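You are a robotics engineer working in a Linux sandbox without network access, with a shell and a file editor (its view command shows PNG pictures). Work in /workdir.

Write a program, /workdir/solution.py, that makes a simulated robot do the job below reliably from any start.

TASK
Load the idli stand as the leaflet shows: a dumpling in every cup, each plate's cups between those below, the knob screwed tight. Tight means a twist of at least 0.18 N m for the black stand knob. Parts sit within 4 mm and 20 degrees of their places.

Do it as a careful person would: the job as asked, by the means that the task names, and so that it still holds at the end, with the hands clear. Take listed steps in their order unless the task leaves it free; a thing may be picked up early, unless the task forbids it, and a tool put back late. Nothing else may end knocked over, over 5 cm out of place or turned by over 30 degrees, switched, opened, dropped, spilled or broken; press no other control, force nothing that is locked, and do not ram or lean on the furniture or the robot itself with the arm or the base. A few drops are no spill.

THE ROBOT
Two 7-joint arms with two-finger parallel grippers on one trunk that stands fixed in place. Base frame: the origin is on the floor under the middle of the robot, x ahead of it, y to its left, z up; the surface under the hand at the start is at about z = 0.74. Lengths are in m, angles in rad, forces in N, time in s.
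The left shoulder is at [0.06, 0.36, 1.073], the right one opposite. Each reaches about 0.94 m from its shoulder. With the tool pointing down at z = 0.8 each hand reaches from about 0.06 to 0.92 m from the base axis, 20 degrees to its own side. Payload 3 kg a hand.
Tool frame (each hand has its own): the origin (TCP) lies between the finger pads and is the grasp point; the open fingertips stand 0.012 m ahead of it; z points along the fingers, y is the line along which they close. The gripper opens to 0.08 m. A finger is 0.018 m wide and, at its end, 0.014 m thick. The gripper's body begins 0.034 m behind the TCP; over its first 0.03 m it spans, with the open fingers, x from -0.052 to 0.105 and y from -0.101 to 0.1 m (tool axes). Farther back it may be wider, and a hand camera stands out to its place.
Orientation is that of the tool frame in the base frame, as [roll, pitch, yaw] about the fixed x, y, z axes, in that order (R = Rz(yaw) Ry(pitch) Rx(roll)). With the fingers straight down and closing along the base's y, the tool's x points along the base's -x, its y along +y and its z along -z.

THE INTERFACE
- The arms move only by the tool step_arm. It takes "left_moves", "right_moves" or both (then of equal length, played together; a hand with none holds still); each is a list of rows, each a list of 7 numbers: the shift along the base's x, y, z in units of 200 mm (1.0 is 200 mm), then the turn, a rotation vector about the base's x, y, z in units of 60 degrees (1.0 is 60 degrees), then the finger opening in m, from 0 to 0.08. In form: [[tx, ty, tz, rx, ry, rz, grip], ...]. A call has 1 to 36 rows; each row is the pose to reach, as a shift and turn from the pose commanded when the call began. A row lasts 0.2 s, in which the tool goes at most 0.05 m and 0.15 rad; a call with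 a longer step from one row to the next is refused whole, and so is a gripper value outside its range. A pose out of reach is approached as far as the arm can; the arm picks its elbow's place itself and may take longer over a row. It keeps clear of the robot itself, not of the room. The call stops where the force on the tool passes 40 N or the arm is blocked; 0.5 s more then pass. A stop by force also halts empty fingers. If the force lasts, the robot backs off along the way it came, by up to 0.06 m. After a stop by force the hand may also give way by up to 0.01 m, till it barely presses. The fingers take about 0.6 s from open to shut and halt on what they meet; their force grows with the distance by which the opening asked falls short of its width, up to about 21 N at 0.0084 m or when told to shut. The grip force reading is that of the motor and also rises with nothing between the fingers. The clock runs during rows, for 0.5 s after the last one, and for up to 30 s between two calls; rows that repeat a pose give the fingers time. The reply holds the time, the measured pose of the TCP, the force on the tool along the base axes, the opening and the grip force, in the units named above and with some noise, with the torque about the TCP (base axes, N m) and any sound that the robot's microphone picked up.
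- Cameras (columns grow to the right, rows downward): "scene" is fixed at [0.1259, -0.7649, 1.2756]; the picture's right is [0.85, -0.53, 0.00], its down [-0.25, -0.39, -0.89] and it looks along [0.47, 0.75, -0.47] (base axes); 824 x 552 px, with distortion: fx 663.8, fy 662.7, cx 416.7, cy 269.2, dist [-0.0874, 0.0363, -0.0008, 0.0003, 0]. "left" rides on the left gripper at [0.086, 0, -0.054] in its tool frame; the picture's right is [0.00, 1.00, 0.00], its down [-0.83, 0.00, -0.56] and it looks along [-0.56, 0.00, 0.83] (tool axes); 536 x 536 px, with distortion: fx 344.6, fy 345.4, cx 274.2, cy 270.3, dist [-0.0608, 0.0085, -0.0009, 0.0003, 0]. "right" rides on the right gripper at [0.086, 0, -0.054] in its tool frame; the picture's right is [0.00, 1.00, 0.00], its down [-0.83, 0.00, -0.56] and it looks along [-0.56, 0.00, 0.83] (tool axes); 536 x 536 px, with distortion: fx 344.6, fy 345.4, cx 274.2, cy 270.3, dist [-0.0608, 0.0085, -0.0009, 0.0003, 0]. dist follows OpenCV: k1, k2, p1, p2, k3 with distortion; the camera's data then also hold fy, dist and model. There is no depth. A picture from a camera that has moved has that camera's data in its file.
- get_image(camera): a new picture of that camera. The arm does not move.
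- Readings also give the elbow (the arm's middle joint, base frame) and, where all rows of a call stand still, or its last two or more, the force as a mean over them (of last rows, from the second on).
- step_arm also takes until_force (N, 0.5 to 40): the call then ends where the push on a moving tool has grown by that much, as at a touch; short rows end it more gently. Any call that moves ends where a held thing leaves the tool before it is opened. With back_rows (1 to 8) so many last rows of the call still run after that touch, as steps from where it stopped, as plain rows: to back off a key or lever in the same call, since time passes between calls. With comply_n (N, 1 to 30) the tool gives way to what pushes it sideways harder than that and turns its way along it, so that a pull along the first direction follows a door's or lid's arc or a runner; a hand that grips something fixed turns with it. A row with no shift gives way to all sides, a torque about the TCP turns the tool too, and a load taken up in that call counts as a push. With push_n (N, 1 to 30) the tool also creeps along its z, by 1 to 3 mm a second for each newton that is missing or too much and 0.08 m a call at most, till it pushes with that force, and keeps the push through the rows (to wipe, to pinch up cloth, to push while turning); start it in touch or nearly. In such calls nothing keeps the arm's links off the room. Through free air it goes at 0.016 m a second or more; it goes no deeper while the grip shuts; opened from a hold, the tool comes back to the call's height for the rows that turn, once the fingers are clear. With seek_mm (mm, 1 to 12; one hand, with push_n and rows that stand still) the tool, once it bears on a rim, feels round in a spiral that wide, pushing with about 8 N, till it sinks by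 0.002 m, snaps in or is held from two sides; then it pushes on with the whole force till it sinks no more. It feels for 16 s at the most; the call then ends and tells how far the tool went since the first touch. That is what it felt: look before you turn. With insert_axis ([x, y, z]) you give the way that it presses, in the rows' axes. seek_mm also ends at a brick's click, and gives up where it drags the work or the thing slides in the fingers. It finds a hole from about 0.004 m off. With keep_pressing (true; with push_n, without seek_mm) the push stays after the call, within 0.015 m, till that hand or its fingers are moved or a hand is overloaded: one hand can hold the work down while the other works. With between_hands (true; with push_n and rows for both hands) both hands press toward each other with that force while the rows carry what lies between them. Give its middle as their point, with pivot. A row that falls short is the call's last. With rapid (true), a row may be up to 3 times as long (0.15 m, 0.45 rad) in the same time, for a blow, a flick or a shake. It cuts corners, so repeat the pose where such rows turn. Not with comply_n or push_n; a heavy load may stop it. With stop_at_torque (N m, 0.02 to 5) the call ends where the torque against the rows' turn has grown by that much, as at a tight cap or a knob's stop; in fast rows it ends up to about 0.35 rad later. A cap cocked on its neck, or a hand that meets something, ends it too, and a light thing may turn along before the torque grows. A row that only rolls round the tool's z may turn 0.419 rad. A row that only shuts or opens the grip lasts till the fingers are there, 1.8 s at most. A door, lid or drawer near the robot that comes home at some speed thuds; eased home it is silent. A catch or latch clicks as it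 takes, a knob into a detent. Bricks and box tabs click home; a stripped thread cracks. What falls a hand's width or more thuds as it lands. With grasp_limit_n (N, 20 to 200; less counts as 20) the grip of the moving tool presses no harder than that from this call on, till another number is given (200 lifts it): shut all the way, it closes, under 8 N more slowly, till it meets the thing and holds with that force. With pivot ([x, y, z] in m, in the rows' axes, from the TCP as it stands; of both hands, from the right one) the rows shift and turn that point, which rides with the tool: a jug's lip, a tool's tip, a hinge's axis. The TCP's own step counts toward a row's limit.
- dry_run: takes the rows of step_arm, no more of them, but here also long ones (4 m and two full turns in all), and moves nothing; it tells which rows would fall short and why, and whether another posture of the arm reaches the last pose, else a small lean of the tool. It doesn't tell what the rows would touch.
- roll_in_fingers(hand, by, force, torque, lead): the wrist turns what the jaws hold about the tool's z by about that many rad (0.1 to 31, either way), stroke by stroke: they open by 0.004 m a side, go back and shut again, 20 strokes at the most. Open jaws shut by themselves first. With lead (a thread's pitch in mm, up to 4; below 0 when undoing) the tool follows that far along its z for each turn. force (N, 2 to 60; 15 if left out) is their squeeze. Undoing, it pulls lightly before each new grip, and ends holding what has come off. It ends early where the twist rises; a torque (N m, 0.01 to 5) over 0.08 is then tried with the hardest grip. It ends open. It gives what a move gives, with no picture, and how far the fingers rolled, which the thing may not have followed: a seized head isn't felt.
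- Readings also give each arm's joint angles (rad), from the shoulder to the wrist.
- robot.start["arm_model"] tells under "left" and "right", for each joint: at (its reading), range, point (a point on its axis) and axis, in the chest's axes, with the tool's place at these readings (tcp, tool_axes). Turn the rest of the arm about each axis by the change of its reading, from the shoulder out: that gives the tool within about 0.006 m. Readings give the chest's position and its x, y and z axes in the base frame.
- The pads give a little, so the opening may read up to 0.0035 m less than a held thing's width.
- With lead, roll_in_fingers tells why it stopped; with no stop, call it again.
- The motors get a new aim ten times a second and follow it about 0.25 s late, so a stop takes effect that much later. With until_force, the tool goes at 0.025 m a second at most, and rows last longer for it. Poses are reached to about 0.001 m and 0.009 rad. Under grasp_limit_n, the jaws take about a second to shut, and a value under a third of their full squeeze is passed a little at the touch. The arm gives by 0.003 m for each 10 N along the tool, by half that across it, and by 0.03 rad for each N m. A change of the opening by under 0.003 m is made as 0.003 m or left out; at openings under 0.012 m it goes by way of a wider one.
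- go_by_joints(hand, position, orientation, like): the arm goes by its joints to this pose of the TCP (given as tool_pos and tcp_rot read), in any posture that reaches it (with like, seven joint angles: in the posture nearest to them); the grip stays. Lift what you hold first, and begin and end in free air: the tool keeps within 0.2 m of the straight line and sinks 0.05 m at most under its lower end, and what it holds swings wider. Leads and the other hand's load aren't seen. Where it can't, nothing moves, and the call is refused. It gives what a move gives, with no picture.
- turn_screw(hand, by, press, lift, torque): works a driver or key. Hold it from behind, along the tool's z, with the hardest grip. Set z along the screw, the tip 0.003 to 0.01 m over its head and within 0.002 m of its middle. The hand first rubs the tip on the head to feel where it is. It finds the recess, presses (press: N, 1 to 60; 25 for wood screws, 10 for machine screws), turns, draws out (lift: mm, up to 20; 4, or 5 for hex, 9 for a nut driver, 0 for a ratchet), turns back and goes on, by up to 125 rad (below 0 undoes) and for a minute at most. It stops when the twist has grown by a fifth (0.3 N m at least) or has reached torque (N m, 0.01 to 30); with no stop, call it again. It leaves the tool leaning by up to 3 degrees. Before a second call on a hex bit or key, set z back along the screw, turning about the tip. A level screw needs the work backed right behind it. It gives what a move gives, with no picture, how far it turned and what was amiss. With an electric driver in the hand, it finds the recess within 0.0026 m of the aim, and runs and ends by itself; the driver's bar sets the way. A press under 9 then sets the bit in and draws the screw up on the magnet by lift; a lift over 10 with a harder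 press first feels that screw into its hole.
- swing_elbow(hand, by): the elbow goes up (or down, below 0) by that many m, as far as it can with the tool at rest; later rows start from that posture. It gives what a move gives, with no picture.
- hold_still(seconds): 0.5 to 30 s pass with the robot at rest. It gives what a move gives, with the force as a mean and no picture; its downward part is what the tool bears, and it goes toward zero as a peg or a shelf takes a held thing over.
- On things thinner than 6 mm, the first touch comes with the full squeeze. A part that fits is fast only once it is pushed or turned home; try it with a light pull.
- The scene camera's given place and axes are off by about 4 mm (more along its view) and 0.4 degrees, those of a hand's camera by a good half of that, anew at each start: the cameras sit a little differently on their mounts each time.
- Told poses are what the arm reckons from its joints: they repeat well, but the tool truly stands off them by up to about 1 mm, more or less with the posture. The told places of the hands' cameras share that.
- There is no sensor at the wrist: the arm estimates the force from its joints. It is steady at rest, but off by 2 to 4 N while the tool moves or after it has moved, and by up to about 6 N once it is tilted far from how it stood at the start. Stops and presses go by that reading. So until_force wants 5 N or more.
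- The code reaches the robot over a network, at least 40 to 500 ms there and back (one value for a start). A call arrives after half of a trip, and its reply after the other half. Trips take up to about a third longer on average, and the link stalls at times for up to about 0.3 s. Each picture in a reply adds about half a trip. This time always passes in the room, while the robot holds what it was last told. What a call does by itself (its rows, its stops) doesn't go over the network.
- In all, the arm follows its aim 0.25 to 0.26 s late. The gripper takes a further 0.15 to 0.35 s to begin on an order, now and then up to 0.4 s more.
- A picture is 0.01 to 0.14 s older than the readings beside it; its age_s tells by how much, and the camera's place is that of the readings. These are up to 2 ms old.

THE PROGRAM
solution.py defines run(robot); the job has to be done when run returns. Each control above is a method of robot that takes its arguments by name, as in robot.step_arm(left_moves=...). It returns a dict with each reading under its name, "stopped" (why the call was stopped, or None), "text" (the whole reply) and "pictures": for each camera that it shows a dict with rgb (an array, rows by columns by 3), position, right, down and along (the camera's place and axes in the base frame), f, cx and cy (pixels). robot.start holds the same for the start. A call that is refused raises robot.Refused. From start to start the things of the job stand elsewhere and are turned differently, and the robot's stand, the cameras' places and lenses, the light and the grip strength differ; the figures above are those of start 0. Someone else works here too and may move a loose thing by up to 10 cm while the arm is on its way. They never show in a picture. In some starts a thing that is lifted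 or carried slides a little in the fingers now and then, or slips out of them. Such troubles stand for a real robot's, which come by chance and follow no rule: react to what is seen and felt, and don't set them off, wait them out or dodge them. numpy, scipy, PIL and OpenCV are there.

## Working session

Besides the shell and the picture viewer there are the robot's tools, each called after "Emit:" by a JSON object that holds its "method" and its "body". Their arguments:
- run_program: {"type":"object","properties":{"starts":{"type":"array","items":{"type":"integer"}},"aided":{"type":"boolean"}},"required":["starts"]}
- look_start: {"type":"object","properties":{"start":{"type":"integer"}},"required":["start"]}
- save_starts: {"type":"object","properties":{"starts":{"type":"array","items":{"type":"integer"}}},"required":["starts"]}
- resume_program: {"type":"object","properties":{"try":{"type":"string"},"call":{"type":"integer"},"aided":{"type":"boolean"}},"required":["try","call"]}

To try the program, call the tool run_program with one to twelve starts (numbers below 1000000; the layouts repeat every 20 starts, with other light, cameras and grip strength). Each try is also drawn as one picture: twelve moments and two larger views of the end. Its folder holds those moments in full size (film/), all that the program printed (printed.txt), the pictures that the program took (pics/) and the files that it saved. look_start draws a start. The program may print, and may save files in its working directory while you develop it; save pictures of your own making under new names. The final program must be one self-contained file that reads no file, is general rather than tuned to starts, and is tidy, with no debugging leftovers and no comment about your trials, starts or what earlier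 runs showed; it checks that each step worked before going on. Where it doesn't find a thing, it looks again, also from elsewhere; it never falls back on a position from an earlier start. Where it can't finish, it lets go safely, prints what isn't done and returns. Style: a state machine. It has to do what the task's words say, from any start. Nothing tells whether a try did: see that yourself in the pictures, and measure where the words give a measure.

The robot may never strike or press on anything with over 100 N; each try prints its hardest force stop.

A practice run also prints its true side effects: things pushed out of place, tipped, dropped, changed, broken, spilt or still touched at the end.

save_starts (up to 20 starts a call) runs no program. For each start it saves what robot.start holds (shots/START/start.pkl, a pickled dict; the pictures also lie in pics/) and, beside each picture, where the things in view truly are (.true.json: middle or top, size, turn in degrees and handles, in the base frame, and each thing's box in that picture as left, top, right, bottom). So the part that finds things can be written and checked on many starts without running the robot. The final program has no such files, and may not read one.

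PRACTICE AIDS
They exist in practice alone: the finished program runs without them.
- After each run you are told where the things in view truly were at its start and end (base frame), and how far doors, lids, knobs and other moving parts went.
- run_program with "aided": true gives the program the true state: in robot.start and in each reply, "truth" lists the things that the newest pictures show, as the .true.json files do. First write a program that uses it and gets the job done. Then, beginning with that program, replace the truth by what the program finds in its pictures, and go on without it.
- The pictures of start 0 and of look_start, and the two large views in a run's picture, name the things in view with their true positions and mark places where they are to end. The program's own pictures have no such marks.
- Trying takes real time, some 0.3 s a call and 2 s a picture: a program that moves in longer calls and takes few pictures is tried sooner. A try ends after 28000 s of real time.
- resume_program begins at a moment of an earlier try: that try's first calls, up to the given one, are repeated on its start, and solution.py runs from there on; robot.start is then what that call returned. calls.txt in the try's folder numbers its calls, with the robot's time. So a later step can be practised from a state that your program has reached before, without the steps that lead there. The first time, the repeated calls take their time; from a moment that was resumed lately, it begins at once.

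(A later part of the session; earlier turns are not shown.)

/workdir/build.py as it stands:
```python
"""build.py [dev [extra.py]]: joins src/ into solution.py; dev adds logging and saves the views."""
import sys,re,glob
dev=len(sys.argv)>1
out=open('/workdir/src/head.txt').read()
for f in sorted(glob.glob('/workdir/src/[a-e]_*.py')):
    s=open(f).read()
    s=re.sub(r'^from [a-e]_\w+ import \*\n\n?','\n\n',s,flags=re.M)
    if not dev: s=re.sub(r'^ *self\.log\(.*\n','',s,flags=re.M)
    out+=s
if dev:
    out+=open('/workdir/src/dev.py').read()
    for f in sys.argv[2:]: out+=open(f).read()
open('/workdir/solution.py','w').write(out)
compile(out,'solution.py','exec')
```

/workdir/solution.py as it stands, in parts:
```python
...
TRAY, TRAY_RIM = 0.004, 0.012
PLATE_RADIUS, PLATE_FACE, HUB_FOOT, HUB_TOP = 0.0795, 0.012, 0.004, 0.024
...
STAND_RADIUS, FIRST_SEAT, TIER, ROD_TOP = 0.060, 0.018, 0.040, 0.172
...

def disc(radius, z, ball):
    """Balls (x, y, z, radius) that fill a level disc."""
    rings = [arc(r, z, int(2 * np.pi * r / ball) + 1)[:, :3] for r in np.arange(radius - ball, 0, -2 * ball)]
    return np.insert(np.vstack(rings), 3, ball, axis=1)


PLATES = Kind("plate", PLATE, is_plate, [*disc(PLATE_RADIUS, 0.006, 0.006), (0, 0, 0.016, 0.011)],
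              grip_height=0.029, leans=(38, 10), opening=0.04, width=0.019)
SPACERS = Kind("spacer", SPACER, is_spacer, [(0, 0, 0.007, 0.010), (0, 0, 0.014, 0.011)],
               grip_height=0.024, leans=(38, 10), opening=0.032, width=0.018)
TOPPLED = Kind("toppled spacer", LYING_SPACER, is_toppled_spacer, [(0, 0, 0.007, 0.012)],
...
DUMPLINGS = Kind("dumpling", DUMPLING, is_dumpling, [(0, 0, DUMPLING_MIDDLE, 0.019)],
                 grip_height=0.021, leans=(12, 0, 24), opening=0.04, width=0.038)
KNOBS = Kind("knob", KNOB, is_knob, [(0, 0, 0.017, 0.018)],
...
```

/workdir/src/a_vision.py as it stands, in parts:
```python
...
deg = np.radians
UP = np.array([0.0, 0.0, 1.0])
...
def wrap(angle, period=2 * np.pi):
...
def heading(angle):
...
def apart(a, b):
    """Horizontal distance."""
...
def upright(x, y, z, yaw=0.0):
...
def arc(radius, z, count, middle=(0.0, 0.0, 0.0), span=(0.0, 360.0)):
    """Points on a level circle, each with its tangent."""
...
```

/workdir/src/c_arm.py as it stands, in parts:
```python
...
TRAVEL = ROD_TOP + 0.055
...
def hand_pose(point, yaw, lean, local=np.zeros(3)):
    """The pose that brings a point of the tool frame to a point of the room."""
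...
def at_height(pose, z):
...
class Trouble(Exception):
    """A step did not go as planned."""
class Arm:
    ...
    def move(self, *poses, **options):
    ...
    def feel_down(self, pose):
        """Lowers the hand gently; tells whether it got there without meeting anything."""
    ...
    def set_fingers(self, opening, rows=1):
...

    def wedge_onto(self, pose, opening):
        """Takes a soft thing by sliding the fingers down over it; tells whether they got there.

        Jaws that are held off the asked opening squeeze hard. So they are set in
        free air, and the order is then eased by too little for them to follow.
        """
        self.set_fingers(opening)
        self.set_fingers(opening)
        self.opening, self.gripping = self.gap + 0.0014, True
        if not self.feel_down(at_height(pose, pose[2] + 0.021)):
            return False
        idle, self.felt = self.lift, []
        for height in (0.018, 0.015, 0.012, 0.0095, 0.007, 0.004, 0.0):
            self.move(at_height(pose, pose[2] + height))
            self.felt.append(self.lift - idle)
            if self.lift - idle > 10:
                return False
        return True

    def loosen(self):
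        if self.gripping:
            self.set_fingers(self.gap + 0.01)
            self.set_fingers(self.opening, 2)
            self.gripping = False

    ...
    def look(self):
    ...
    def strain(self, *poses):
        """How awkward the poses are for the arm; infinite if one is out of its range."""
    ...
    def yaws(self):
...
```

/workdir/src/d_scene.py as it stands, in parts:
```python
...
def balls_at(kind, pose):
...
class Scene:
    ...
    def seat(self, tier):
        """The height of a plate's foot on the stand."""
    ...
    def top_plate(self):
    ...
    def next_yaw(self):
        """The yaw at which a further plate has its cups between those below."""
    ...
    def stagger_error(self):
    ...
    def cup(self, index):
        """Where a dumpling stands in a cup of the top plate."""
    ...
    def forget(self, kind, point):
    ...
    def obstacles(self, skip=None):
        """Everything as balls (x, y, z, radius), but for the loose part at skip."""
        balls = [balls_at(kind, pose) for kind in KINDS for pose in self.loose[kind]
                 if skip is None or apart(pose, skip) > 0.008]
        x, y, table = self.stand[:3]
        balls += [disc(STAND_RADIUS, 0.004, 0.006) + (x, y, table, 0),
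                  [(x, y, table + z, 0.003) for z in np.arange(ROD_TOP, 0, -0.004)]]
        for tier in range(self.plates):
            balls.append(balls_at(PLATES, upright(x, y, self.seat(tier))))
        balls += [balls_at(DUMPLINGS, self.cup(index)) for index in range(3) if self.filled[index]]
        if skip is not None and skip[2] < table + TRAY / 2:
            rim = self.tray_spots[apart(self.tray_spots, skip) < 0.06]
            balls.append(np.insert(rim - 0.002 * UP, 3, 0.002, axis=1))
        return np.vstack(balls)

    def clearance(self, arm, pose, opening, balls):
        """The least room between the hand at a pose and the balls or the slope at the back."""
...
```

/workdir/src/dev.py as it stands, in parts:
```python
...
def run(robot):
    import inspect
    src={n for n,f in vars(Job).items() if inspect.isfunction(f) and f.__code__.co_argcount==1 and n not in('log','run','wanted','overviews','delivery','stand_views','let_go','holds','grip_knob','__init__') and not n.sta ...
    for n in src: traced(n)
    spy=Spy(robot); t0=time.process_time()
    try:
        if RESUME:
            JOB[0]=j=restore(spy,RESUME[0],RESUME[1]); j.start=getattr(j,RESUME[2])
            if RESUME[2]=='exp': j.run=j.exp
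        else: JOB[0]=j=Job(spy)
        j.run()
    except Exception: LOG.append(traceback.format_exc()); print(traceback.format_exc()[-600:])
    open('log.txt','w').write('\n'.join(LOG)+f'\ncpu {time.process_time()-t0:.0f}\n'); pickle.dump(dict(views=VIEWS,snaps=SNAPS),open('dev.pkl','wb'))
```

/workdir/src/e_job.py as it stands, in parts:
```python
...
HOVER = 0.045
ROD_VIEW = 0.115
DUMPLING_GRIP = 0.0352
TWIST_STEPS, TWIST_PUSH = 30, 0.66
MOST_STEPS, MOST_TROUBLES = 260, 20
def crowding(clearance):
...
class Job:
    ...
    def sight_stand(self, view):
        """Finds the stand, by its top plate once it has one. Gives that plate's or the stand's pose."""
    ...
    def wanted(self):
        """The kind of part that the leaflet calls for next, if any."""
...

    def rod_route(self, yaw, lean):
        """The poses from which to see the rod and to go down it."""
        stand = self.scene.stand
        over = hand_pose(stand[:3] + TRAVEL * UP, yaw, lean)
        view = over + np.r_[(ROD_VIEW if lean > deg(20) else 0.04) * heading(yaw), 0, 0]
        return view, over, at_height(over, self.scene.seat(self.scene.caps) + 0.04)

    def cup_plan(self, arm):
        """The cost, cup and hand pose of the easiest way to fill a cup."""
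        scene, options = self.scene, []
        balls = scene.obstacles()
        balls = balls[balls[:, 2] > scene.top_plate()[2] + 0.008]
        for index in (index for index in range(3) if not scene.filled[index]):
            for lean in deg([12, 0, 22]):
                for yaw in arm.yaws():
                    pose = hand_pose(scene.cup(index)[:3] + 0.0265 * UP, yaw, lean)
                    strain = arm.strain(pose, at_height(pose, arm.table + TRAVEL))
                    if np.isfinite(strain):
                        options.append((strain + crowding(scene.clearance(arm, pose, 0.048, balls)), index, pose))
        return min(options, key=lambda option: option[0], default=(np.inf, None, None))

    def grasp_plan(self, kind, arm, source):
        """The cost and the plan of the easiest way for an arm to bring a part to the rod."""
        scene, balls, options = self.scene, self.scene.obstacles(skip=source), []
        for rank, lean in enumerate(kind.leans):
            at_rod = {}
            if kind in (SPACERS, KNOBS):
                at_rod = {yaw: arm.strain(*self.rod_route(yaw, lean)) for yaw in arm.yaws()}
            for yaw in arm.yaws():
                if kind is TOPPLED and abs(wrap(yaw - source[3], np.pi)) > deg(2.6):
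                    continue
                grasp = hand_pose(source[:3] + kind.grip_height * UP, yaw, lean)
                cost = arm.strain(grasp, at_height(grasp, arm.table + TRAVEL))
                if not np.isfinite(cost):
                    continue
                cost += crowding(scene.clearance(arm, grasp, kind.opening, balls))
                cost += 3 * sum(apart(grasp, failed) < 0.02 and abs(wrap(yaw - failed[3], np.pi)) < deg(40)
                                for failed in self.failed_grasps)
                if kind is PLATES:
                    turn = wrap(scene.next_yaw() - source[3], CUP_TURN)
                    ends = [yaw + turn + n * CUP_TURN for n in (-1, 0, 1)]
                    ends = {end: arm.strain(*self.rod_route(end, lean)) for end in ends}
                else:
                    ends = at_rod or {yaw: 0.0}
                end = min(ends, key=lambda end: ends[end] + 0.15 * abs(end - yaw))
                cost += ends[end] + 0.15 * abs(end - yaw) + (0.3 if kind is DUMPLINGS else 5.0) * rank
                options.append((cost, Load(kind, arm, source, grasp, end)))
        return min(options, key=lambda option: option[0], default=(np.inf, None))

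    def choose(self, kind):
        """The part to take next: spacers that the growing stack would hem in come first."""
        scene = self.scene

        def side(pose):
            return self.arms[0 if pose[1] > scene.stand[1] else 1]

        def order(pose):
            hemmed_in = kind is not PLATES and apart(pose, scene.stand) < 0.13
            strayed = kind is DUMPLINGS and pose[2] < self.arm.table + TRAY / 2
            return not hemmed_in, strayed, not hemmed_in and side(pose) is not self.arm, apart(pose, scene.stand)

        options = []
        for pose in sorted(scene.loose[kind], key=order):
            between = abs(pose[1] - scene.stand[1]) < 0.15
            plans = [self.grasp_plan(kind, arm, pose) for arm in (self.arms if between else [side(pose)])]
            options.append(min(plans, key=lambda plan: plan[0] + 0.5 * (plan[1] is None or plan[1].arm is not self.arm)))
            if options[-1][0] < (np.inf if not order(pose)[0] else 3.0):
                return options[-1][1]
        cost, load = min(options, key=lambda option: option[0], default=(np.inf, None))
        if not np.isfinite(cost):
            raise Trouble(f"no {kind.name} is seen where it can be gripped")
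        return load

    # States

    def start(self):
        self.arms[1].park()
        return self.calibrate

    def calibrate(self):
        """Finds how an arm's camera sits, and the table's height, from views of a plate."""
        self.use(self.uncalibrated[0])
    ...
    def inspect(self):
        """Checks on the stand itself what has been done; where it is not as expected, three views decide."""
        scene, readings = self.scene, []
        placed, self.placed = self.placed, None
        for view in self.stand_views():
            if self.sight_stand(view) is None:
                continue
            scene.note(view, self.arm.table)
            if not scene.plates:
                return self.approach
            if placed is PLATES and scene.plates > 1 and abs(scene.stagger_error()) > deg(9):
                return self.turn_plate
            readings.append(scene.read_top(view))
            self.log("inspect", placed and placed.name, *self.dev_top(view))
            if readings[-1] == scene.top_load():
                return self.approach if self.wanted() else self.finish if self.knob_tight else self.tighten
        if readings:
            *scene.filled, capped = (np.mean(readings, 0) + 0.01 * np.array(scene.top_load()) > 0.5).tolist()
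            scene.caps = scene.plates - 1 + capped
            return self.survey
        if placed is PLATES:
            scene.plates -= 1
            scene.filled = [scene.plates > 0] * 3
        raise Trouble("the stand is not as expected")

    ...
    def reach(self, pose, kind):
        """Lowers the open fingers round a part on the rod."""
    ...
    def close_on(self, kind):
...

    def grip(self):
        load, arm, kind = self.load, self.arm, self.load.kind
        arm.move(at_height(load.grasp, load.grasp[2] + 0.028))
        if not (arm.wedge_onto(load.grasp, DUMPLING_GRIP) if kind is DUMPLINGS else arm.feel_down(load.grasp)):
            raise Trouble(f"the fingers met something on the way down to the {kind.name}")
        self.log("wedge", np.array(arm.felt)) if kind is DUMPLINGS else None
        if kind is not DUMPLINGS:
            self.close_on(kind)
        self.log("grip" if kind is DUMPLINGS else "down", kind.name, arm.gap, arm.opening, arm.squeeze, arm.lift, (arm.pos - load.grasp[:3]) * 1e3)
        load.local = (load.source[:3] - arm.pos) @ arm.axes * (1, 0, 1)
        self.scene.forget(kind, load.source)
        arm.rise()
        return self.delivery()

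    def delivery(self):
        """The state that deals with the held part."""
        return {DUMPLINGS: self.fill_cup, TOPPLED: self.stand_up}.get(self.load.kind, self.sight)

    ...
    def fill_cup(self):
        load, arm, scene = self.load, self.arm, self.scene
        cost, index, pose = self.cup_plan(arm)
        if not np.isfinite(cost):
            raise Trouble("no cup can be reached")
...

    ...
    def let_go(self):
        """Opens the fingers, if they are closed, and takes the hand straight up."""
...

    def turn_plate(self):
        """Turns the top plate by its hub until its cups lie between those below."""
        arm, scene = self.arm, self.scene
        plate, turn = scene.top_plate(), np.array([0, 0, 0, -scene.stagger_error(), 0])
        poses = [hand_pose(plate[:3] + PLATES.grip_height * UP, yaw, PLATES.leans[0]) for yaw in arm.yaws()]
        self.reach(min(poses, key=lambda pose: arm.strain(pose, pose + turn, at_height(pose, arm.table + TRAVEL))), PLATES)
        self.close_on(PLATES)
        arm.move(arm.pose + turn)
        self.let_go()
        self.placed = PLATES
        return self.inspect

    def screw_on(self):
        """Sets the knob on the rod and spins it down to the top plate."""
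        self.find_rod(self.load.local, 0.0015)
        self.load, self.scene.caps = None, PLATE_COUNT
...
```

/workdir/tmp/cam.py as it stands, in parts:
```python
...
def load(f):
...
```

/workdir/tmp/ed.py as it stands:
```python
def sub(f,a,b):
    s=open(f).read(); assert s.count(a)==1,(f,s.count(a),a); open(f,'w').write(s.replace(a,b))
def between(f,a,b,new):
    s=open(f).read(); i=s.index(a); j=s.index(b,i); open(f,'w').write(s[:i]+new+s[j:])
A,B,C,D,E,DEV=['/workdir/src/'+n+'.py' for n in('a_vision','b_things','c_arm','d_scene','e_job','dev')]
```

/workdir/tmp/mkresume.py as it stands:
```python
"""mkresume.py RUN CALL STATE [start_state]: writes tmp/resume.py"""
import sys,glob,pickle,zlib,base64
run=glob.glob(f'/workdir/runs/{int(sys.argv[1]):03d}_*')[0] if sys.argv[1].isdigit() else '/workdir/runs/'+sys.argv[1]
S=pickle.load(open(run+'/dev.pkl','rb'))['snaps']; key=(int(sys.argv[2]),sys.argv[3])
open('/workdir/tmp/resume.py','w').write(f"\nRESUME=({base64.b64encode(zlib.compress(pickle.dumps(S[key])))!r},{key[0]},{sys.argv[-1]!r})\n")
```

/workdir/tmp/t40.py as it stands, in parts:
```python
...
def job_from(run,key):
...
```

```bash
cd /workdir; sed -n 1,14p runs/042_start23/log.txt | cut -c1-200; sed -n 43,52p runs/042_start23/log.txt | cut -c1-200;  sed -n 82,93p runs/042_start23/log.txt | cut -c1-200; python - <<'E'
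import json,glob
for s in (0,1,2,3,4,5):
    f=glob.glob(f'/workdir/shots/{s}/pics/*scene*.true.json')
    if not f: continue
    T=json.load(open(f[0])); T=T if isinstance(T,list) else T.get('things',T)
    print(s,[(t['name'],t.get('yaw')) for t in T if 'stand' in t['name'] or 'plate' in t['name']][:8])
E
```

```text
  13 calib left [3.25 0.417 -1.64 0.945 -5.06 -1.24] 0.7436 0.2381
  27 calib right [0.521 -0.242 -3.95 -3.78 2.19 -1.79] 0.744 0.3553
  45 survey {'plate': 4, 'spacer': 3, 'dumpling': 12, 'knob': 1, 'toppled spacer': 0} [0.536 0.0218 0.74] 0.6949
  47 q left [0.328 0.169 0.286 2.12 -0.103 0.99 -0.195]
  50 approach plate left [0.577 0.373 0.744 0.53] [65 38] 34.61 [-1.49 -1.19 0.627 0.957]
  54 grip plate 0.018 0 35 [575 371 773]
  54 down plate 0.018 0 35 2 [-0.0256 -0.626 -0.0943]
  57 load plate [0.568 0.298 -1.23] [0.364 0.251 0.186] [0.781]
  57 rod False [0 0] [-1.67 -1.58] [0.581] [0.894]
  61 poke [-0.199 0.179 -10.3] [-2.3, 1.0, 0.8]
  62 down True [-0.362 -0.724 -0.434] None [-2.1, -0.8, 1.2]
  67 inspect plate dz -0.5193 yaw 12.07 at [535 18.8] [0.802] [0.24 0.28 0.252] off [0 0 0] collar 0.06572 knob -0.01712 0000
  67 q left [0.353 0.173 0.265 2.12 -0.098 0.995 -0.195]
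  70 approach dumpling left [0.531 0.175 0.744 0] [-35 12] -35 [-0.0241 -1.06 0 0]
 162 q right [0.515 0.244 0.124 2.02 -0.148 0.988 -0.674]
 165 approach plate right [0.592 -0.343 0.743 0.71] [85 38] 116.7 [0.78 2.26 1.08 5.12]
 169 grip plate 0.0185 0 34.4 [593 -342 774]
 169 down plate 0.0185 0 34.4 1.6 [0.241 -0.638 0.541]
 172 load plate [-1.84 0.518 -0.362] [-0.19 0.151 0.259] [0.812]
 172 rod False [0 0] [0.61 -1.16] [0.514] [0.904]
 176 poke [-0.517 0.573 -10.2] [-2.0, 2.1, 2.6]
 177 down True [0.652 -0.0502 0.795] None [-0.9, 0.7, 1.8]
 182 inspect plate dz -1.095 yaw 75.78 at [537 18] [0.791] [0.392 0.304 0.142] off [0 0 0] collar 0.1218 knob 0.141 0000
 182 q right [0.401 0.25 0.234 1.92 -0.234 0.99 -1.42]
 271 q right [0.817 0.188 -0.126 1.98 0.119 1.09 0.541]
 273 approach plate right [0.419 -0.331 0.743 0.191] [-45 38] -40.11 [0.678 3.15 1.73 -0.303]
 277 grip plate 0.018 0 34.9 [420 -329 774]
 277 down plate 0.018 0 34.9 2.5 [0.601 -0.873 -0.097]
 280 load plate [-1.17 0.735 -0.288] [0.269 -0.0618 -0.125] [0.766]
 280 rod False [0 0] [-1.24 0.845] [0.37] [0.979]
 284 poke [0.121 -0.415 -10] [3.1, 0.2, 1.6]
 285 down True [0.268 -0.7 0.55] None [0.4, -1.7, 4.1]
 294 grip plate 0.0173 0 34.9 [535 18.2 867]
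 304 grip plate 0.0173 0 34.7 [534 18.5 867]
 310 inspect plate dz -0.595 yaw 22.31 at [535 18.9] [0.77] [0.119 0.154 -0.0678] off [0 0 0] collar -0.2063 knob 0.3206 0000
 310 q right [0.853 0.134 -0.201 1.95 -0.016 1.2 -0.302]
0 [('idli stand', -84.0), ('idli plate', -90.0), ('idli plate', -75.0), ('idli plate', -60.0)]
1 [('idli stand', -105.0), ('idli plate', -90.0), ('idli plate', -73.0), ('idli plate', -60.0)]
2 [('idli stand', -91.0), ('idli plate', -89.0), ('idli plate', -73.0), ('idli plate', -59.0)]
3 [('idli stand', -100.0), ('idli plate', -89.0), ('idli plate', -79.0), ('idli plate', -59.0)]
4 [('idli stand', -93.0), ('idli plate', -90.0), ('idli plate', -73.0), ('idli plate', -60.0)]
5 [('idli stand', -94.0), ('idli plate', -90.0), ('idli plate', -74.0), ('idli plate', -60.0)]
```

View /workdir/start0/pics/000_scene.png

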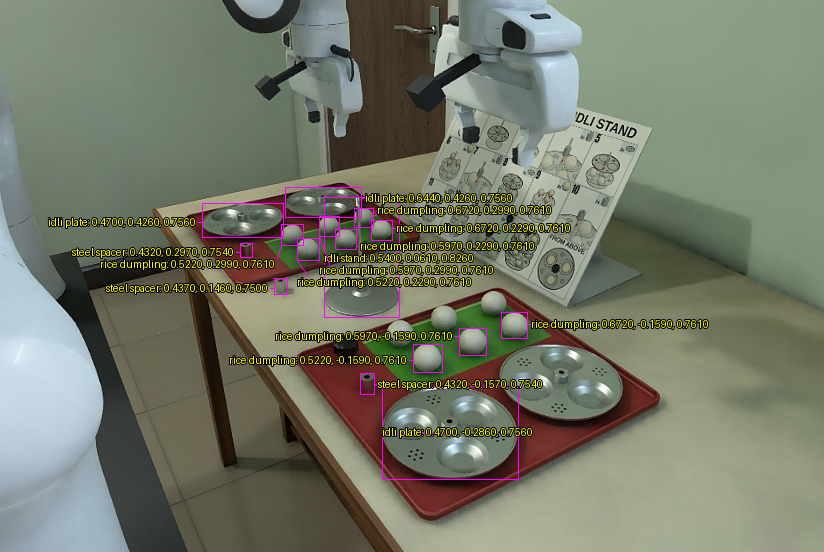

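```bash
cd /workdir/tmp; python - <<'E'
import pickle,numpy as np,glob
for run in sorted(glob.glob('/workdir/runs/04[12]_*')):
    S=pickle.load(open(run+'/dev.pkl','rb'))['snaps']
    o=[(k,round(np.degrees(v['scene']['top_yaw']-v['scene']['due_yaw']+np.pi/3)%120-60,1),v['scene']['plates']) for k,v in S.items() if k[1]=='turn_plate']
    print(run[-11:],o)
E
sed -n '/ 28[5-9] /,/ 310 /p' /workdir/runs/042_start23/calls.txt | cut -c1-260 | head -40
```

```text
041_start10 []
041_start12 [((168, 'turn_plate'), np.float64(-9.8), 2)]
041_start13 []
041_start14 []
041_start15 []
041_start16 [((255, 'turn_plate'), np.float64(-11.1), 3), ((357, 'turn_plate'), np.float64(-10.6), 4)]
042_start17 [((315, 'turn_plate'), np.float64(-9.1), 3)]
042_start18 []
042_start19 []
042_start20 []
042_start21 []
042_start22 []
042_start23 [((290, 'turn_plate'), np.float64(11.8), 3), ((300, 'turn_plate'), np.float64(-10.1), 3)]
042_start24 []
042_start25 []
042_start26 []
```

```bash
cd /workdir; python tmp/sum.py 41 | grep -E "==|yaws"; grep -E "^ *(15[0-9]|16[0-9]|17[0-9]|18[0-2]) " runs/041_start12/log.txt | cut -c1-150; echo; grep -E "^ *(24[0-9]|25[0-9]|26[0-9]) " runs/041_start16/log.txt | cut -c1-150;  sed -n '285,300p' runs/042_start23/calls.txt | cut -c1-200
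```

```text
== 041_start10 cpu 187
 plate yaws [-0.0, 0.1, -0.6, -1.4]
== 041_start12 cpu 196
 plate yaws [-0.7, -0.3, 0.8, 0.9]
== 041_start13 cpu 225
 plate yaws [-0.8, -1.2, -1.3, -5.7]
== 041_start14 cpu 191
 plate yaws [-0.1, -0.2, -0.2, -0.3]
== 041_start15 cpu 238
 plate yaws [0.1, 0.7, 0.4, 0.4]
== 041_start16 cpu 192
 plate yaws [0.1, 0.1, -0.2, -0.3]
 152 grip plate 0.0179 0 44.4 [374 362 773]
 152 down plate 0.0179 0 44.4 2.1 [0.0152 -0.112 -0.138]
 155 load plate [0.149 -0.424 -0.0777] [-2.88 1.06 0.7] [0.808]
 155 rod False [0 0] [1.92 2.32] [0.402] [0.39]
 155 TROUBLE sight: the rod is not seen
 158 load plate [0.881 0.234 0.108] [0.0453 1.08 0.753] [0.806]
 158 rod False [0 0] [2.15 2.28] [0.342] [0.584]
 162 poke [-0.0651 0.0697 -8.99] [-0.8, 0.3, 0.7]
 163 down True [0.415 -0.34 1.26] None [0.0, 0.8, 3.5]
 172 grip plate 0.0173 0 43.8 [475 24.5 827]
 178 inspect plate dz -0.4764 yaw -60.28 at [477 23.6] [0.813] [0.335 0.101 0.226] off [0 0 0] collar -0.3409 knob 0.2023 0000
 178 q left [0.248 -0.031 0.449 2.26 0.072 1.05 0.309]
 180 approach dumpling left [0.506 0.239 0.744 0] [-15 12] -15 [-3.7 -2.02 0 0]

 242 grip plate 0.018 0 30.8 [427 -324 773]
 242 down plate 0.018 0 30.8 1.7 [0.3 0.59 -0.623]
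 245 load plate [-0.0586 -0.284 0.146] [-0.0687 0 0.533] [0.758]
 245 rod False [0 0] [-1.08 0.831] [0.372] [0.857]
 249 poke [-0.216 -0.615 -10.2] [0.4, -1.2, 4.6]
 250 down True [0.155 0.0678 -0.644] None [0.9, -0.8, 4.9]
 259 grip plate 0.0174 0 30.7 [509 14.3 866]
 265 inspect plate dz -0.3176 yaw -0.1508 at [510 14.2] [0.683] [0.124 0.0934 0.0306] off [0 0 0] collar -0.1959 knob 0.2947 0000
 265 q right [0.414 0.07 0.288 2.03 -0.024 1.18 0.019]
 267 approach dumpling right [0.483 -0.131 0.744 0] [85 0] 85 [0.153 0.628 0 0]
285 524.7 s step_arm
286 526.0 s step_arm
287 527.0 s step_arm
288 528.9 s step_arm
289 530.7 s step_arm
290 530.9 s get_image
291 537.1 s step_arm
292 541.8 s step_arm
293 543.1 s step_arm
294 544.2 s step_arm
295 545.2 s step_arm
296 546.5 s step_arm
297 547.6 s step_arm
298 549.2 s step_arm
299 551.1 s step_arm
300 551.3 s get_image
```

```bash
cd /workdir; cp -r src /tmp/src_before_044; PYTHONPATH=tmp python - <<'E'
from ed import *
# order of parts
between(E,'    def choose(self, kind):','    # States','''    def choose(self, kind):
        """The part to take next: those near the stand come first, before the growing stack hems them in."""
        scene = self.scene

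        def side(pose):
            return self.arms[0 if pose[1] > scene.stand[1] else 1]

        def order(pose):
            distance = apart(pose, scene.stand)
            strayed = kind is DUMPLINGS and pose[2] < self.arm.table + TRAY / 2 and distance > HEMMED_IN
            return strayed, distance + 0.02 * (side(pose) is not self.arm)

        options = []
        for pose in sorted(scene.loose[kind], key=order):
            between = abs(pose[1] - scene.stand[1]) < 0.15
            plans = [self.grasp_plan(kind, arm, pose) for arm in (self.arms if between else [side(pose)])]
            options.append(min(plans, key=lambda plan: plan[0] + 0.5 * (plan[1] is None or plan[1].arm is not self.arm)))
            if options[-1][0] < (np.inf if kind is not PLATES and apart(pose, scene.stand) < HEMMED_IN else 3.0):
                return options[-1][1]
        cost, load = min(options, key=lambda option: option[0], default=(np.inf, None))
        if not np.isfinite(cost):
            raise Trouble(f"no {kind.name} is seen where it can be gripped")
        return load

''')
sub(E,'ROD_VIEW = 0.115\n','ROD_VIEW = 0.115\nHEMMED_IN = 0.14\n')
sub(B,'leans=(12, 0, 24), opening=0.04','leans=(12, 0, 24, 36), opening=0.04')
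between(E,'    def cup_plan(self, arm):','    def grasp_plan','''    def cup_plan(self, load):
        """The cost, cup and hand pose of the easiest way to set a dumpling into a cup about upright."""
        scene, arm, options = self.scene, load.arm, []
        balls = scene.obstacles()
        balls = balls[balls[:, 2] > scene.top_plate()[2] + 0.008]
        for index in (index for index in range(3) if not scene.filled[index]):
            for lean in DUMPLINGS.leans:
                for yaw in arm.yaws():
                    pose = hand_pose(scene.cup(index)[:3] + 0.0265 * UP, yaw, lean)
                    cost = arm.strain(pose, at_height(pose, arm.table + TRAVEL)) + ((lean - load.grasp[4]) / deg(20)) ** 2
                    if np.isfinite(cost):
                        options.append((cost + crowding(scene.clearance(arm, pose, 0.048, balls)), index, pose))
        return min(options, key=lambda option: option[0], default=(np.inf, None, None))

''')
sub(E,'self.cup_plan(arm)','self.cup_plan(load)')
# the stack as a closed column
sub(D,'''        for tier in range(self.plates):
            balls.append(balls_at(PLATES, upright(x, y, self.seat(tier))))
''','''        if self.plates:
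            levels = np.arange(self.seat(self.plates - 1), self.seat(0) - 0.001, -TIER / 4)
            balls.append(balls_at(PLATES, self.top_plate()))
            balls += [ring(PLATE_RADIUS, 0.006, 0.006) + (x, y, z, 0) for z in levels[1:]]
''')
sub(B,'''def disc(radius, z, ball):
    """Balls (x, y, z, radius) that fill a level disc."""
    rings = [arc(r, z, int(2 * np.pi * r / ball) + 1)[:, :3] for r in np.arange(radius - ball, 0, -2 * ball)]
    return np.insert(np.vstack(rings), 3, ball, axis=1)
''','''def ring(radius, z, ball):
    """Balls (x, y, z, radius) that line a level circle."""
    return np.insert(arc(radius - ball, z, int(2 * np.pi * (radius - ball) / ball) + 1)[:, :3], 3, ball, axis=1)


def disc(radius, z, ball):
    return np.vstack([ring(r, z, ball) for r in np.arange(radius, ball, -2 * ball)])
''')
E
cat > tmp/t47.py <<'E'
"""Plans whole jobs offline from each run's first map."""
from t40 import *
import glob,sys,time
seen=set()
for run in sorted(glob.glob('/workdir/runs/0[234]*'),reverse=True):
    n=int(run.split('start')[1])%20
    if n in seen: continue
    try: S=pickle.load(open(run+'/dev.pkl','rb'))['snaps']
    except Exception: continue
    keys=[k for k,v in S.items() if k[1]=='approach' and v['scene']['plates']==0 and len(v['scene']['loose']['dumpling'])==12 and 'due_yaw' in v['scene']]
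    if not keys: continue
    seen.add(n); j=job_from(run.split('/')[-1],keys[0]); s=j.scene; out=[]; t=time.time(); sw=0
    while j.wanted():
        k=j.wanted()
        try: l=j.choose(k)
        except Trouble as e: out.append('FAIL '+str(e)); break
        c=s.clearance(l.arm,l.grasp,k.opening,s.obstacles(skip=l.source)); sw+=l.arm is not j.arm; j.arm=l.arm; s.forget(k,l.source)
        o=f'{k.name[0]}{apart(l.source,s.stand)*1e3:.0f}/{np.degrees(l.grasp[4]):.0f}/{c*1e3:.0f}'
        if k is PLATES: s.top_yaw=s.next_yaw(); s.plates+=1; s.filled=[False]*3
        elif k is DUMPLINGS:
            cost,i,p=j.cup_plan(l); s.filled[i]=True; o+=f'>{np.degrees(p[4]):.0f}'+(f'!{cost:.1f}' if cost>1.5 else '')
        else: s.caps+=1
        out.append(o)
    print(n,sw,' '.join(out),f'{time.time()-t:.0f}s',flush=True)
E
cd tmp; python t47.py
```

```text
6 4 p341/38/29 d135/12/15>12 d148/12/15>12 d193/12/14>12!2.4 s225/38/16 p351/38/14 d181/12/15>12 d190/12/14>12 d217/12/17>12 s246/38/15 p394/38/35 d205/12/17>12 d214/12/17>12 d247/12/22>24 s286/38/34 p396/38/18 d260/12/16>12 d260/12/66>12 d280/12/47>12 k173/0/16 10s
5 5 p373/38/18 d152/12/17>12 d152/12/14>12 d161/12/14>12!1.9 s118/38/16 p357/38/16 d179/12/15>12 d180/12/20>12 d191/12/15>12 s262/38/8 p366/38/29 d223/12/15>12 d229/12/34>12 d241/12/28>12 s284/38/17 p386/38/37 d241/12/16>12 d249/12/55>12 d255/12/42>12 k214/0/80 9s
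4 5 p345/38/15 d131/12/14>12 d160/12/18>12 d162/12/15>12 s140/38/3 p364/38/42 d169/12/16>12 d180/12/14>12 d190/12/15>12 s281/38/13 p370/38/16 d212/12/17>12 d225/12/27>12 d226/12/17>12 s266/38/15 p384/38/21 d239/12/17>12 d247/12/62>12 d255/12/28>12 k221/0/82 10s
3 3 p354/38/23 d154/12/14>12 d169/12/15>12 d174/12/15>12!2.3 s99/38/6 p369/38/23 d163/12/17>12 d165/12/15>12 d194/0/12>12 s262/38/8 p371/38/42 d233/12/16>12 d234/12/41>12 d224/12/16>12 s279/38/22 p376/38/19 d234/12/43>12 d237/12/45>12 d255/12/20>12 k211/0/72 9s
2 6 p348/38/23 d128/12/14>12 d150/12/16>12 d167/12/20>12!1.9 s105/38/13 p355/38/39 d169/12/16>12 d188/12/16>12 d203/12/19>12 s251/38/9 p390/38/15 d214/12/16>12 d218/12/29>12 d235/12/30>12 s281/38/18 p390/38/19 d257/12/17>12 d257/12/17>12 d278/12/32>12 k185/0/16 9s
1 5 p347/38/14 d145/12/14>12 d160/12/15>12 d167/12/15>12!2.0 s128/38/10 p362/38/17 d171/12/21>12 d190/12/16>12 d191/12/15>0!4.2 s265/38/18 p365/38/20 d215/12/17>12 d227/12/36>12 d232/12/33>24 s294/38/11 p394/38/14 d240/12/15>12 d253/12/34>12 d254/12/29>12 k249/0/65 9s
0 4 p373/38/29 d171/12/14>12 d151/12/14>12 d161/12/14>12!1.8 s135/38/15 p355/38/30 d179/12/15>12 d215/12/14>12 d214/0/14>12 s242/38/18 p363/38/13 d222/12/15>12 d229/12/16>12 d259/12/24>12 s260/38/18 p383/38/14 d240/12/17>12 d246/12/17>12 d274/12/30>12 k172/0/14 9s
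19 8 p337/38/18 d133/12/15>12 d151/12/14>12 d182/12/22>12!2.0 s182/38/9 p352/38/20 d203/12/16>12 d193/12/15>12 d206/12/14>12 s221/38/14 p392/38/15 d216/12/15>12 d252/12/25>12 d243/12/15>12 s276/38/17 p406/38/18 d263/12/16>12 d272/12/17>12 d300/12/48>12 k168/0/16 9s
18 8 p334/38/14 d130/12/17>12 d139/12/14>12 d160/12/16>12!1.8 s204/38/23 p343/38/39 d169/12/14>12 d193/12/15>12 d205/12/16>12 s243/38/14 p386/38/17 d200/12/16>12 d205/12/19>12 d221/12/29>12 s294/38/15 p399/38/22 d253/12/17>12 d261/12/68>12 d267/12/34>12 k197/0/15 9s
17 5 p374/38/32 d171/12/14>12 d152/12/14>12 d153/12/15>12 s99/38/2 p359/38/31 d195/12/15>12 d184/12/17>12 d223/12/15>12 s257/38/32 p362/38/17 d222/12/18>12 d227/12/17>12 d254/12/31>24 s246/38/15 p386/38/14 d241/12/16>12 d251/12/16>12 d281/12/24>12 k194/0/52 9s
16 5 p372/38/36 d148/12/19>12 d170/12/15>12 d154/12/14>12!2.3 s179/38/12 p354/38/27 d193/12/16>12 d180/12/15>12 d195/12/15>12 s242/38/12 p358/38/16 d218/12/14>12 d222/12/15>12 d250/12/25>12 s280/38/23 p384/38/19 d240/12/16>12 d246/12/51>12 d253/12/56>12 k201/0/60 10s
15 7 p347/38/16 d143/12/14>12 d148/12/15>12 d173/12/15>12!2.3 s124/10/14 p353/38/20 d156/12/16>12 d169/12/15>12 d177/12/15>12 s249/38/17 p359/38/15 d227/12/16>12 d212/12/16>12 d215/12/22>12 s271/38/12 p373/38/37 d236/12/36>12 d241/12/33>12 d232/12/32>12 k221/0/80 10s
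13 3 p369/38/16 d167/12/15>12 d168/12/15>12 d171/12/14>12 s128/38/11 p375/38/21 d186/0/14>12 d206/12/16>12 d209/12/14>12 s263/38/18 p371/38/32 d236/12/17>12 d236/12/17>12 d259/12/40>24 s263/38/8 p378/38/17 d241/12/15>12 d242/12/15>12 d267/12/28>12 k184/0/19 9s
12 3 p354/38/14 d138/12/15>12 d152/12/14>12 d184/12/13>12!2.6 s164/38/16 p358/38/27 d174/12/18>12 d175/12/17>12 d206/12/15>12 s268/38/10 p376/38/14 d220/12/16>12 d221/12/28>12 d243/12/26>12 s252/38/60 p379/38/42 d243/12/15>12 d243/12/15>12 d267/12/33>12 k216/0/78 10s
10 7 p368/38/14 d166/12/14>12 d176/12/14>12 d160/12/17>12 s234/38/14 p380/38/19 d188/12/17>12 d172/12/14>12 d182/12/17>12 s275/38/14 p364/38/15 d230/12/16>12 d239/12/28>12 d246/12/31>12 s276/38/22 p378/38/86 d236/12/17>12 d242/12/47>12 d252/12/27>12 k241/0/102 9s
11 5 p368/38/29 d166/12/15>12 d160/12/15>12 d161/12/15>12!1.9 s138/38/12 p359/38/27 d199/12/15>12 d180/12/17>12 d219/12/13>12 s252/38/19 p380/38/14 d236/12/16>12 d224/12/15>12 d229/12/16>12 s247/38/14 p364/38/16 d258/12/27>12 d245/12/17>12 d277/12/23>12 k194/0/55 9s
8 6 p332/38/15 d133/12/14>12 d136/12/14>12 d204/12/18>12!2.1 s150/38/23 p358/38/42 d219/12/15>12 d154/12/20>12 d186/12/16>12 s260/38/14 p387/38/15 d200/12/14>12 d201/12/14>12 d217/12/27>12 s304/38/22 p406/38/19 d255/12/16>12 d266/12/29>12 d267/12/73>12 k217/0/35 10s
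7 7 p370/38/27 d170/12/16>12 d179/12/16>12 d165/12/14>12 s152/38/7 p379/38/24 d174/12/16>12 d189/12/17>12 d215/12/14>12 s259/38/16 p370/38/15 d235/12/16>12 d241/12/27>12 d253/12/46>12 s274/38/14 p379/38/92 d239/12/17>12 d245/12/17>12 d272/12/34>12 k206/0/65 9s
```

```bash
cd /workdir/tmp; cat > t48.py <<'E'
from t40 import *
import glob
def first(run):
    S=pickle.load(open(f'/workdir/runs/{run}/dev.pkl','rb'))['snaps']
    return S
def best(j,k,p,leans):
    s=j.scene; balls=s.obstacles(skip=p); o=[]
    for lean in deg(leans):
        b=-1
        for arm in j.arms:
            if abs(p[1]-s.stand[1])>0.15 and (arm.side=='left')!=(p[1]>s.stand[1]): continue
            for yaw in arm.yaws():
                g=hand_pose(p[:3]+k.grip_height*UP,yaw,lean)
                if np.isfinite(arm.strain(g,at_height(g,arm.table+TRAVEL))): b=max(b,s.clearance(arm,g,k.opening,balls))
        o.append(round(b*1e3))
    return o
for run in ('042_start17','042_start24','042_start23','041_start15'):
    S=first(run); key=[k for k,v in S.items() if k[1]=='approach' and v['scene']['plates']==1 and all(v['scene']['filled'])][0]
    j=job_from(run,key); s=j.scene; p=min(s.loose[SPACERS],key=lambda p:apart(p,s.stand))
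    print(run,((p-s.stand)[:3]*1e3).round(),best(j,SPACERS,p,(38,30,24,10,0)))
print('spacer scan')
s.loose[SPACERS]=[]
for d in (0.085,0.092,0.1,0.11):
    print(d,[best(j,SPACERS,s.stand+upright(*d*heading(deg(b))),(38,10)) for b in (120,150,180,210,240)])
print('dumpling scan, 4 plates')
S=first('042_start19'); key=[k for k,v in S.items() if k[1]=='approach' and v['scene']['plates']==4][-1]
j=job_from('042_start19',key); s=j.scene; p=s.loose[DUMPLINGS][0]; print(((p-s.stand)[:3]*1e3).round(),best(j,DUMPLINGS,p,(0,12,24,36,45,-12,-24)))
s.loose[DUMPLINGS]=[]
for d in (0.105,0.115,0.125,0.135,0.15):
    print(d,[best(j,DUMPLINGS,s.stand+upright(*d*heading(deg(b))+TRAY*UP),(12,36,45,-12,-24)) for b in (45,70,90,120,180)])
E
python t48.py
```

```text
042_start17 [102.  12.   0.] [5, 11, 12, 9, 11]
042_start24 [-103.   94.    0.] [13, 13, 13, 12, 12]
042_start23 [-94.  14.   0.] [3, 5, 6, 4, 8]
041_start15 [117.  47.   0.] [-6, 2, 8, 14, 13]
spacer scan
0.085 [[-6, -2], [-5, -2], [-4, -2], [-5, -2], [-4, -2]]
0.092 [[-3, 1], [1, 2], [1, 4], [1, 2], [1, 3]]
0.1 [[-2, 1], [8, 5], [8, 10], [8, 5], [7, 5]]
0.11 [[-2, 0], [12, 14], [18, 17], [18, 15], [8, 9]]
dumpling scan, 4 plates
[  -1. -132.    4.] [-3, -6, -3, 6, 11, 8, 19]
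0.105 [[-6, -6, -6, -6, -5], [-6, -6, -6, -6, -5], [-6, -6, -6, -6, -5], [-6, -6, -6, -6, -6], [-6, -6, -6, -6, -6]]
0.115 [[-6, -6, -4, -6, 3], [-6, -6, -5, -6, 3], [-6, -6, -5, -6, 3], [-6, -6, -4, -6, -5], [-6, -6, -4, -6, -4]]
0.125 [[-6, -1, 4, 1, 12], [-6, -1, 4, 1, 12], [-6, -1, 4, 1, 12], [-6, -1, 4, 1, 3], [-6, -1, 4, 1, 2]]
0.135 [[-4, 8, 13, 11, 22], [-4, 8, 14, 11, 22], [-4, 8, 13, 11, 22], [-4, 8, 13, 11, 12], [-4, 8, 13, 11, 11]]
0.15 [[5, 19, 26, 26, 31], [5, 19, 26, 26, 37], [5, 19, 26, 26, 37], [5, 19, 26, 26, 27], [5, 19, 26, 26, -6]]
```

```bash
cd /workdir; PYTHONPATH=tmp python - <<'E'
from ed import *
sub(B,'leans=(12, 0, 24, 36), opening=0.04','leans=(12, 0, 24, 36, -24), opening=0.04')
sub(B,'grip_height=0.024, leans=(38, 10)','grip_height=0.024, leans=(38, 10, 0)')
sub(E,'(0.3 if kind is DUMPLINGS else 5.0) * rank','(0.3 * rank if kind is DUMPLINGS else 3.5 * bool(rank))')
sub(E,'''                cost += 3 * sum(apart(grasp, failed) < 0.02 and abs(wrap(yaw - failed[3], np.pi)) < deg(40)
                                for failed in self.failed_grasps)
''','''                cost += 3 * sum(abs(wrap(yaw - failed[3], np.pi)) < deg(42) for failed in self.failures_at(source))
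''')
sub(E,'''    def rod_route(self''','''    def failures_at(self, place):
        return [grasp for grasp in self.failed_grasps if apart(grasp, place) < 0.02]

    def rod_route(self''')
between(E,'    def grip(self):','        load.local = (load.source','''    def grip(self):
        """Takes the part and lifts it; a dumpling that is too tight between the fingers is tried from another side."""
        load, arm, kind = self.load, self.arm, self.load.kind
        arm.move(at_height(load.grasp, load.grasp[2] + 0.028))
        if kind is DUMPLINGS:
            if not arm.wedge_onto(load.grasp, DUMPLING_GRIP, min(7 + len(self.failures_at(load.source)), 10)):
                self.log("wedge", np.array(arm.felt), "refused")
                self.failed_grasps.append(load.grasp)
                self.let_go()
                return self.approach
            self.log("wedge", np.array(arm.felt))
        elif arm.feel_down(load.grasp):
            self.close_on(kind)
        else:
            raise Trouble(f"the fingers met something on the way down to the {kind.name}")
        self.log("grip" if kind is DUMPLINGS else "down", kind.name, arm.gap, arm.opening, arm.squeeze, arm.lift, (arm.pos - load.grasp[:3]) * 1e3)
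''')
between(C,'    def wedge_onto','    def loosen','''    def wedge_onto(self, pose, opening, force):
        """Takes a soft thing by sliding the fingers down over it; tells whether that took no more than the force.

        Jaws that are held off the asked opening squeeze hard. So they are set in
        free air, and the order is then eased by too little for them to follow.
        """
        self.set_fingers(opening)
        self.set_fingers(opening)
        self.opening, self.gripping = self.gap + 0.0014, True
        self.felt = []
        if not self.feel_down(at_height(pose, pose[2] + 0.021)):
            return False
        idle = self.lift
        for height in (0.018, 0.016, 0.014, 0.012, 0.01, 0.008, 0.006, 0.003, 0.0):
            self.move(at_height(pose, pose[2] + height))
            self.felt.append(self.lift - idle)
            if self.lift - idle > force:
                return False
        return True

''')
between(E,'    def turn_plate(self):','    def screw_on','''    def turn_plate(self):
        """Turns the top plate by its hub until its cups lie between those below."""
        arm, scene = self.arm, self.scene
        plate, turn = scene.top_plate(), (0, 0, 0, scene.stagger_error(), 0)
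        poses = [hand_pose(plate[:3] + PLATES.grip_height * UP, yaw, PLATES.leans[0]) for yaw in arm.yaws()]
        self.reach(min(poses, key=lambda pose: arm.strain(pose, pose - turn, at_height(pose, arm.table + TRAVEL))), PLATES)
        self.close_on(PLATES)
        self.sight_stand(arm.look())
        self.log("turn", np.degrees(turn[3]), np.degrees(scene.stagger_error()))
        arm.move(arm.pose - (0, 0, 0, scene.stagger_error(), 0))
        self.let_go()
        self.placed = PLATES
        return self.inspect

''')
sub(E,'abs(scene.stagger_error()) > deg(9)','abs(scene.stagger_error()) > deg(7)')
sub(DEV,"'grip_knob','__init__'","'grip_knob','failures_at','__init__'")
E
grep -h "wedge \[" runs/042_start26/log.txt runs/042_start21/log.txt | cut -c1-100; python - <<'E'
import pickle
S=pickle.load(open('/workdir/runs/042_start19/dev.pkl','rb'))['snaps']; print([k for k in S if 430<k[0]<470])
S=pickle.load(open('/workdir/runs/042_start23/dev.pkl','rb'))['snaps']; print([k for k in S if 270<k[0]<312])
E
```

```text
 116 wedge [-0.3 1.2 2 3.8 6.7 6.6 3.3]
 176 wedge [-1.8 -1.4 0.2 3.5 5.2 8.7 3.2]
 200 wedge [-0.4 2.2 2.7 3.2 5 7.5 4.5]
 297 wedge [0 -0.7 1.1 2.6 5.1 7.6 3.8]
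 320 wedge [-0.3 -0.2 0.4 3.1 3.8 6.1 2.5]
 343 wedge [0.7 1.3 1.2 2.8 4.4 7.4 4]
 406 wedge [-3.4 -1.1 -0.9 1.7 2.7 6.8 3.1]
 429 wedge [1.8 1.3 1.5 2.5 5.4 6.5 3.7]
 452 wedge [-0.6 0.5 1.3 1.2 5.7 8.6 9.5]
 518 wedge [-1.2 -0.7 0.3 2.4 4.2 6.9 9.2]
 541 wedge [0.7 0.1 -1.6 1.2 3.8 7.1 4.7]
 565 wedge [-0.1 0.2 1 2.1 4 6.9 3]
  82 wedge [0.2 1.1 1.1 4.4 6.2 9.2 4.3]
 106 wedge [-1 -1.1 -0.1 2 4.9 2.1 1.6]
 130 wedge [-0.2 -1.2 -0.5 2.6 3.8 4.3 1.6]
 194 wedge [1.2 0.5 1.3 3.5 6.3 7.1 2.1]
 217 wedge [-0.1 0.2 2.9 5.5 8 9.5 5.5]
 240 wedge [-0.7 -1.5 0.5 3 4.8 6.1 0.7]
 303 wedge [0.4 0.3 3.2 4.2 5.7 7.6 2]
 327 wedge [0.7 0.5 2.2 3.6 5.7 8.6 2.9]
 350 wedge [0.1 -0.1 1.8 3 5.1 7.8 4.2]
 431 wedge [0 0 1.3 3.8 4.5 1.8 2.6]
 454 wedge [0.3 -0.1 0.3 2.1 4.6 5.4 3.2]
 477 wedge [0.2 0.7 1.4 3.3 5.2 5.4 2.1]
[(436, 'fill_cup'), (440, 'release'), (443, 'inspect'), (445, 'approach'), (445, 'recover'), (445, 'survey'), (463, 'inspect'), (465, 'approach'), (465, 'recover'), (465, 'survey')]
[(271, 'approach'), (273, 'grip'), (278, 'sight'), (280, 'thread'), (285, 'release'), (288, 'inspect'), (290, 'turn_plate'), (298, 'inspect'), (300, 'turn_plate'), (308, 'inspect'), (310, 'approach')]
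```

```bash
cd /workdir; PYTHONPATH=tmp python - <<'E'
from ed import *
sub(E,'min(7 + len(','min(8 + len(')
sub(C,'(0.018, 0.016, 0.014, 0.012, 0.01, 0.008, 0.006, 0.003, 0.0)','(0.016, 0.012, 0.009, 0.007, 0.005, 0.0035, 0.002, 0.0)')
E
python tmp/mkresume.py 042_start19 443 inspect; python build.py dev tmp/resume.py
```

```text
(no output)
```

Emit:
{"method": "resume_program", "body": {"try": "042_start19", "call": 443}}

```text
start 19: the program ran to its end; ended at 1144 s after 116 calls; force stops 0; side effects: none; picture: runs/044_start19/film.png
truly, at the start (base frame, m): idli stand middle [0.436, 0.042, 0.826], turned -90.0 degrees; idli plate middle [0.357, 0.427, 0.756], turned -86.0 degrees; rice dumpling middle [0.417, 0.303, 0.761], turned -86.0 degrees; rice dumpling middle [0.492, 0.308, 0.761], turned -36.0 degrees; rice dumpling middle [0.567, 0.313, 0.761], turned 14.0 degrees; steel spacer middle [0.327, 0.295, 0.754], turned -86.0 degrees; idli plate middle [0.382, -0.287, 0.756], turned -75.0 degrees; rice dumpling middle [0.433, -0.16, 0.761], turned -70.0 degrees; rice dumpling middle [0.508, -0.159, 0.761], turned -20.0 degrees; rice dumpling middle [0.583, -0.159, 0.761], turned 30.0 degrees; steel spacer middle [0.343, -0.158, 0.754], turned -90.0 degrees; idli plate middle [0.531, 0.438, 0.756], turned -56.0 degrees; rice dumpling middle [0.422, 0.233, 0.761], turned -46.0 degrees; rice dumpling middle [0.496, 0.238, 0.761], turned 4.0 degrees; rice dumpling middle [0.571, 0.243, 0.761], turned 54.0 degrees; steel spacer middle [0.585, 0.146, 0.75], turned 109.0 degrees
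truly, at the end (base frame, m): idli stand middle [0.432, 0.042, 0.826], turned -95.0 degrees; idli plate middle [0.432, 0.042, 0.77], turned -95.0 degrees; rice dumpling middle [0.451, 0.002, 0.817], turned -171.0 degrees; rice dumpling middle [0.457, 0.076, 0.817], turned -7.0 degrees; rice dumpling middle [0.389, 0.045, 0.817], turned -141.0 degrees; idli plate middle [0.431, 0.042, 0.85], turned -96.0 degrees; rice dumpling middle [0.456, 0.074, 0.897], turned -2.0 degrees; rice dumpling middle [0.391, 0.047, 0.897], turned 53.0 degrees; idli plate middle [0.432, 0.042, 0.81], turned -36.0 degrees; rice dumpling middle [0.408, 0.005, 0.777], turned -105.0 degrees; rice dumpling middle [0.476, 0.037, 0.777], turned -5.0 degrees; rice dumpling middle [0.414, 0.08, 0.777], turned -135.0 degrees; steel spacer middle [0.432, 0.042, 0.792], turned 104.0 degrees; idli plate middle [0.431, 0.042, 0.89], turned -36.0 degrees; rice dumpling middle [0.45, 0.002, 0.897], turned -47.0 degrees; rice dumpling middle [0.474, 0.035, 0.857], turned -90.0 degrees
```

```bash
cd /workdir; cut -c1-220 runs/044_start19/log.txt | grep -v " twist \| idle "; cat runs/044_start19/printed.txt
```

```text
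 445 inspect dumpling dz -0.9506 yaw 61.55 at [434 40.1] [0.761] [0.812 0.896 0.206] off [2.92 1.24 0] collar 0.04414 knob 0.2714 1100
 445 q right [0.93 -0.059 -0.08 2.08 0.087 1.23 0.641]
 447 approach dumpling right [0.433 -0.0919 0.744 0] [105 -24] 105 [-0.842 0.283 0 0]
 459 wedge [-0.6 -0.6 2.8 4.9 3.2 1.5 2.2 1.5]
 459 grip dumpling 0.0353 0.0364 1.2 1.3 [0.928 -0.464 1.29]
 462 held 0.6901 0.0353 1.2 [0.357 2.12]
 462 cup 2 0.1639 [95 -24] [-1.12 -0.287 0]
 469 inspect dumpling dz -1.11 yaw 61.42 at [432 40.3] [0.895] [0.819 0.835 0.913] off [3.11 1.45 1.42] collar 0.1058 knob 0.1575 1110
 469 q right [1.26 -0.052 -0.482 2.08 -0.171 1.17 -1.07]
 471 approach knob right [0.342 -0.0986 0.744 0] [45 0] 45 [0.769 1.79 0 0]
 475 grip knob 0.0329 0 38.5 [344 -97.4 772]
 475 down knob 0.0329 0 38.5 -0.2 [0.596 -0.604 0.789]
 478 rod True [0.58 -1.19] [0.923 0.897] [0.558] [0.0813]
 482   ! screw_on step_arm stopped in row 3 (right hand): changed by as much as was asked;  [] [([-1.2, -1.1, -0.3], 0.0329, 38.1, 0.935)]
 483   ! screw_on step_arm stopped in row 2 (right hand): changed by as much as was asked;  [] [([-1.3, -0.9, -0.1], 0.0329, 38.2, 0.935)]
 483 poke [-0.724 0.168 -4.5] [-1.3, -0.9, -0.1]
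 491 inspect None dz -1.336 yaw 57.95 at [431 40] [0.798] [0.642 0.787 0.904] off [3.37 2.32 1.38] collar -0.03712 knob 0.8288 1111
 526 grip knob 0.0325 0 38 [432 40 931]
 554 eased 930.2 -0.9
 557 inspect None dz -1.144 yaw 54.4 at [432 40.8] [0.759] [0.591 0.878 0.781] off [3.29 2.04 0.151] collar -0.006652 knob 0.7658 1111
 559   ! finish go_by_joints None [] []
cpu 22
```

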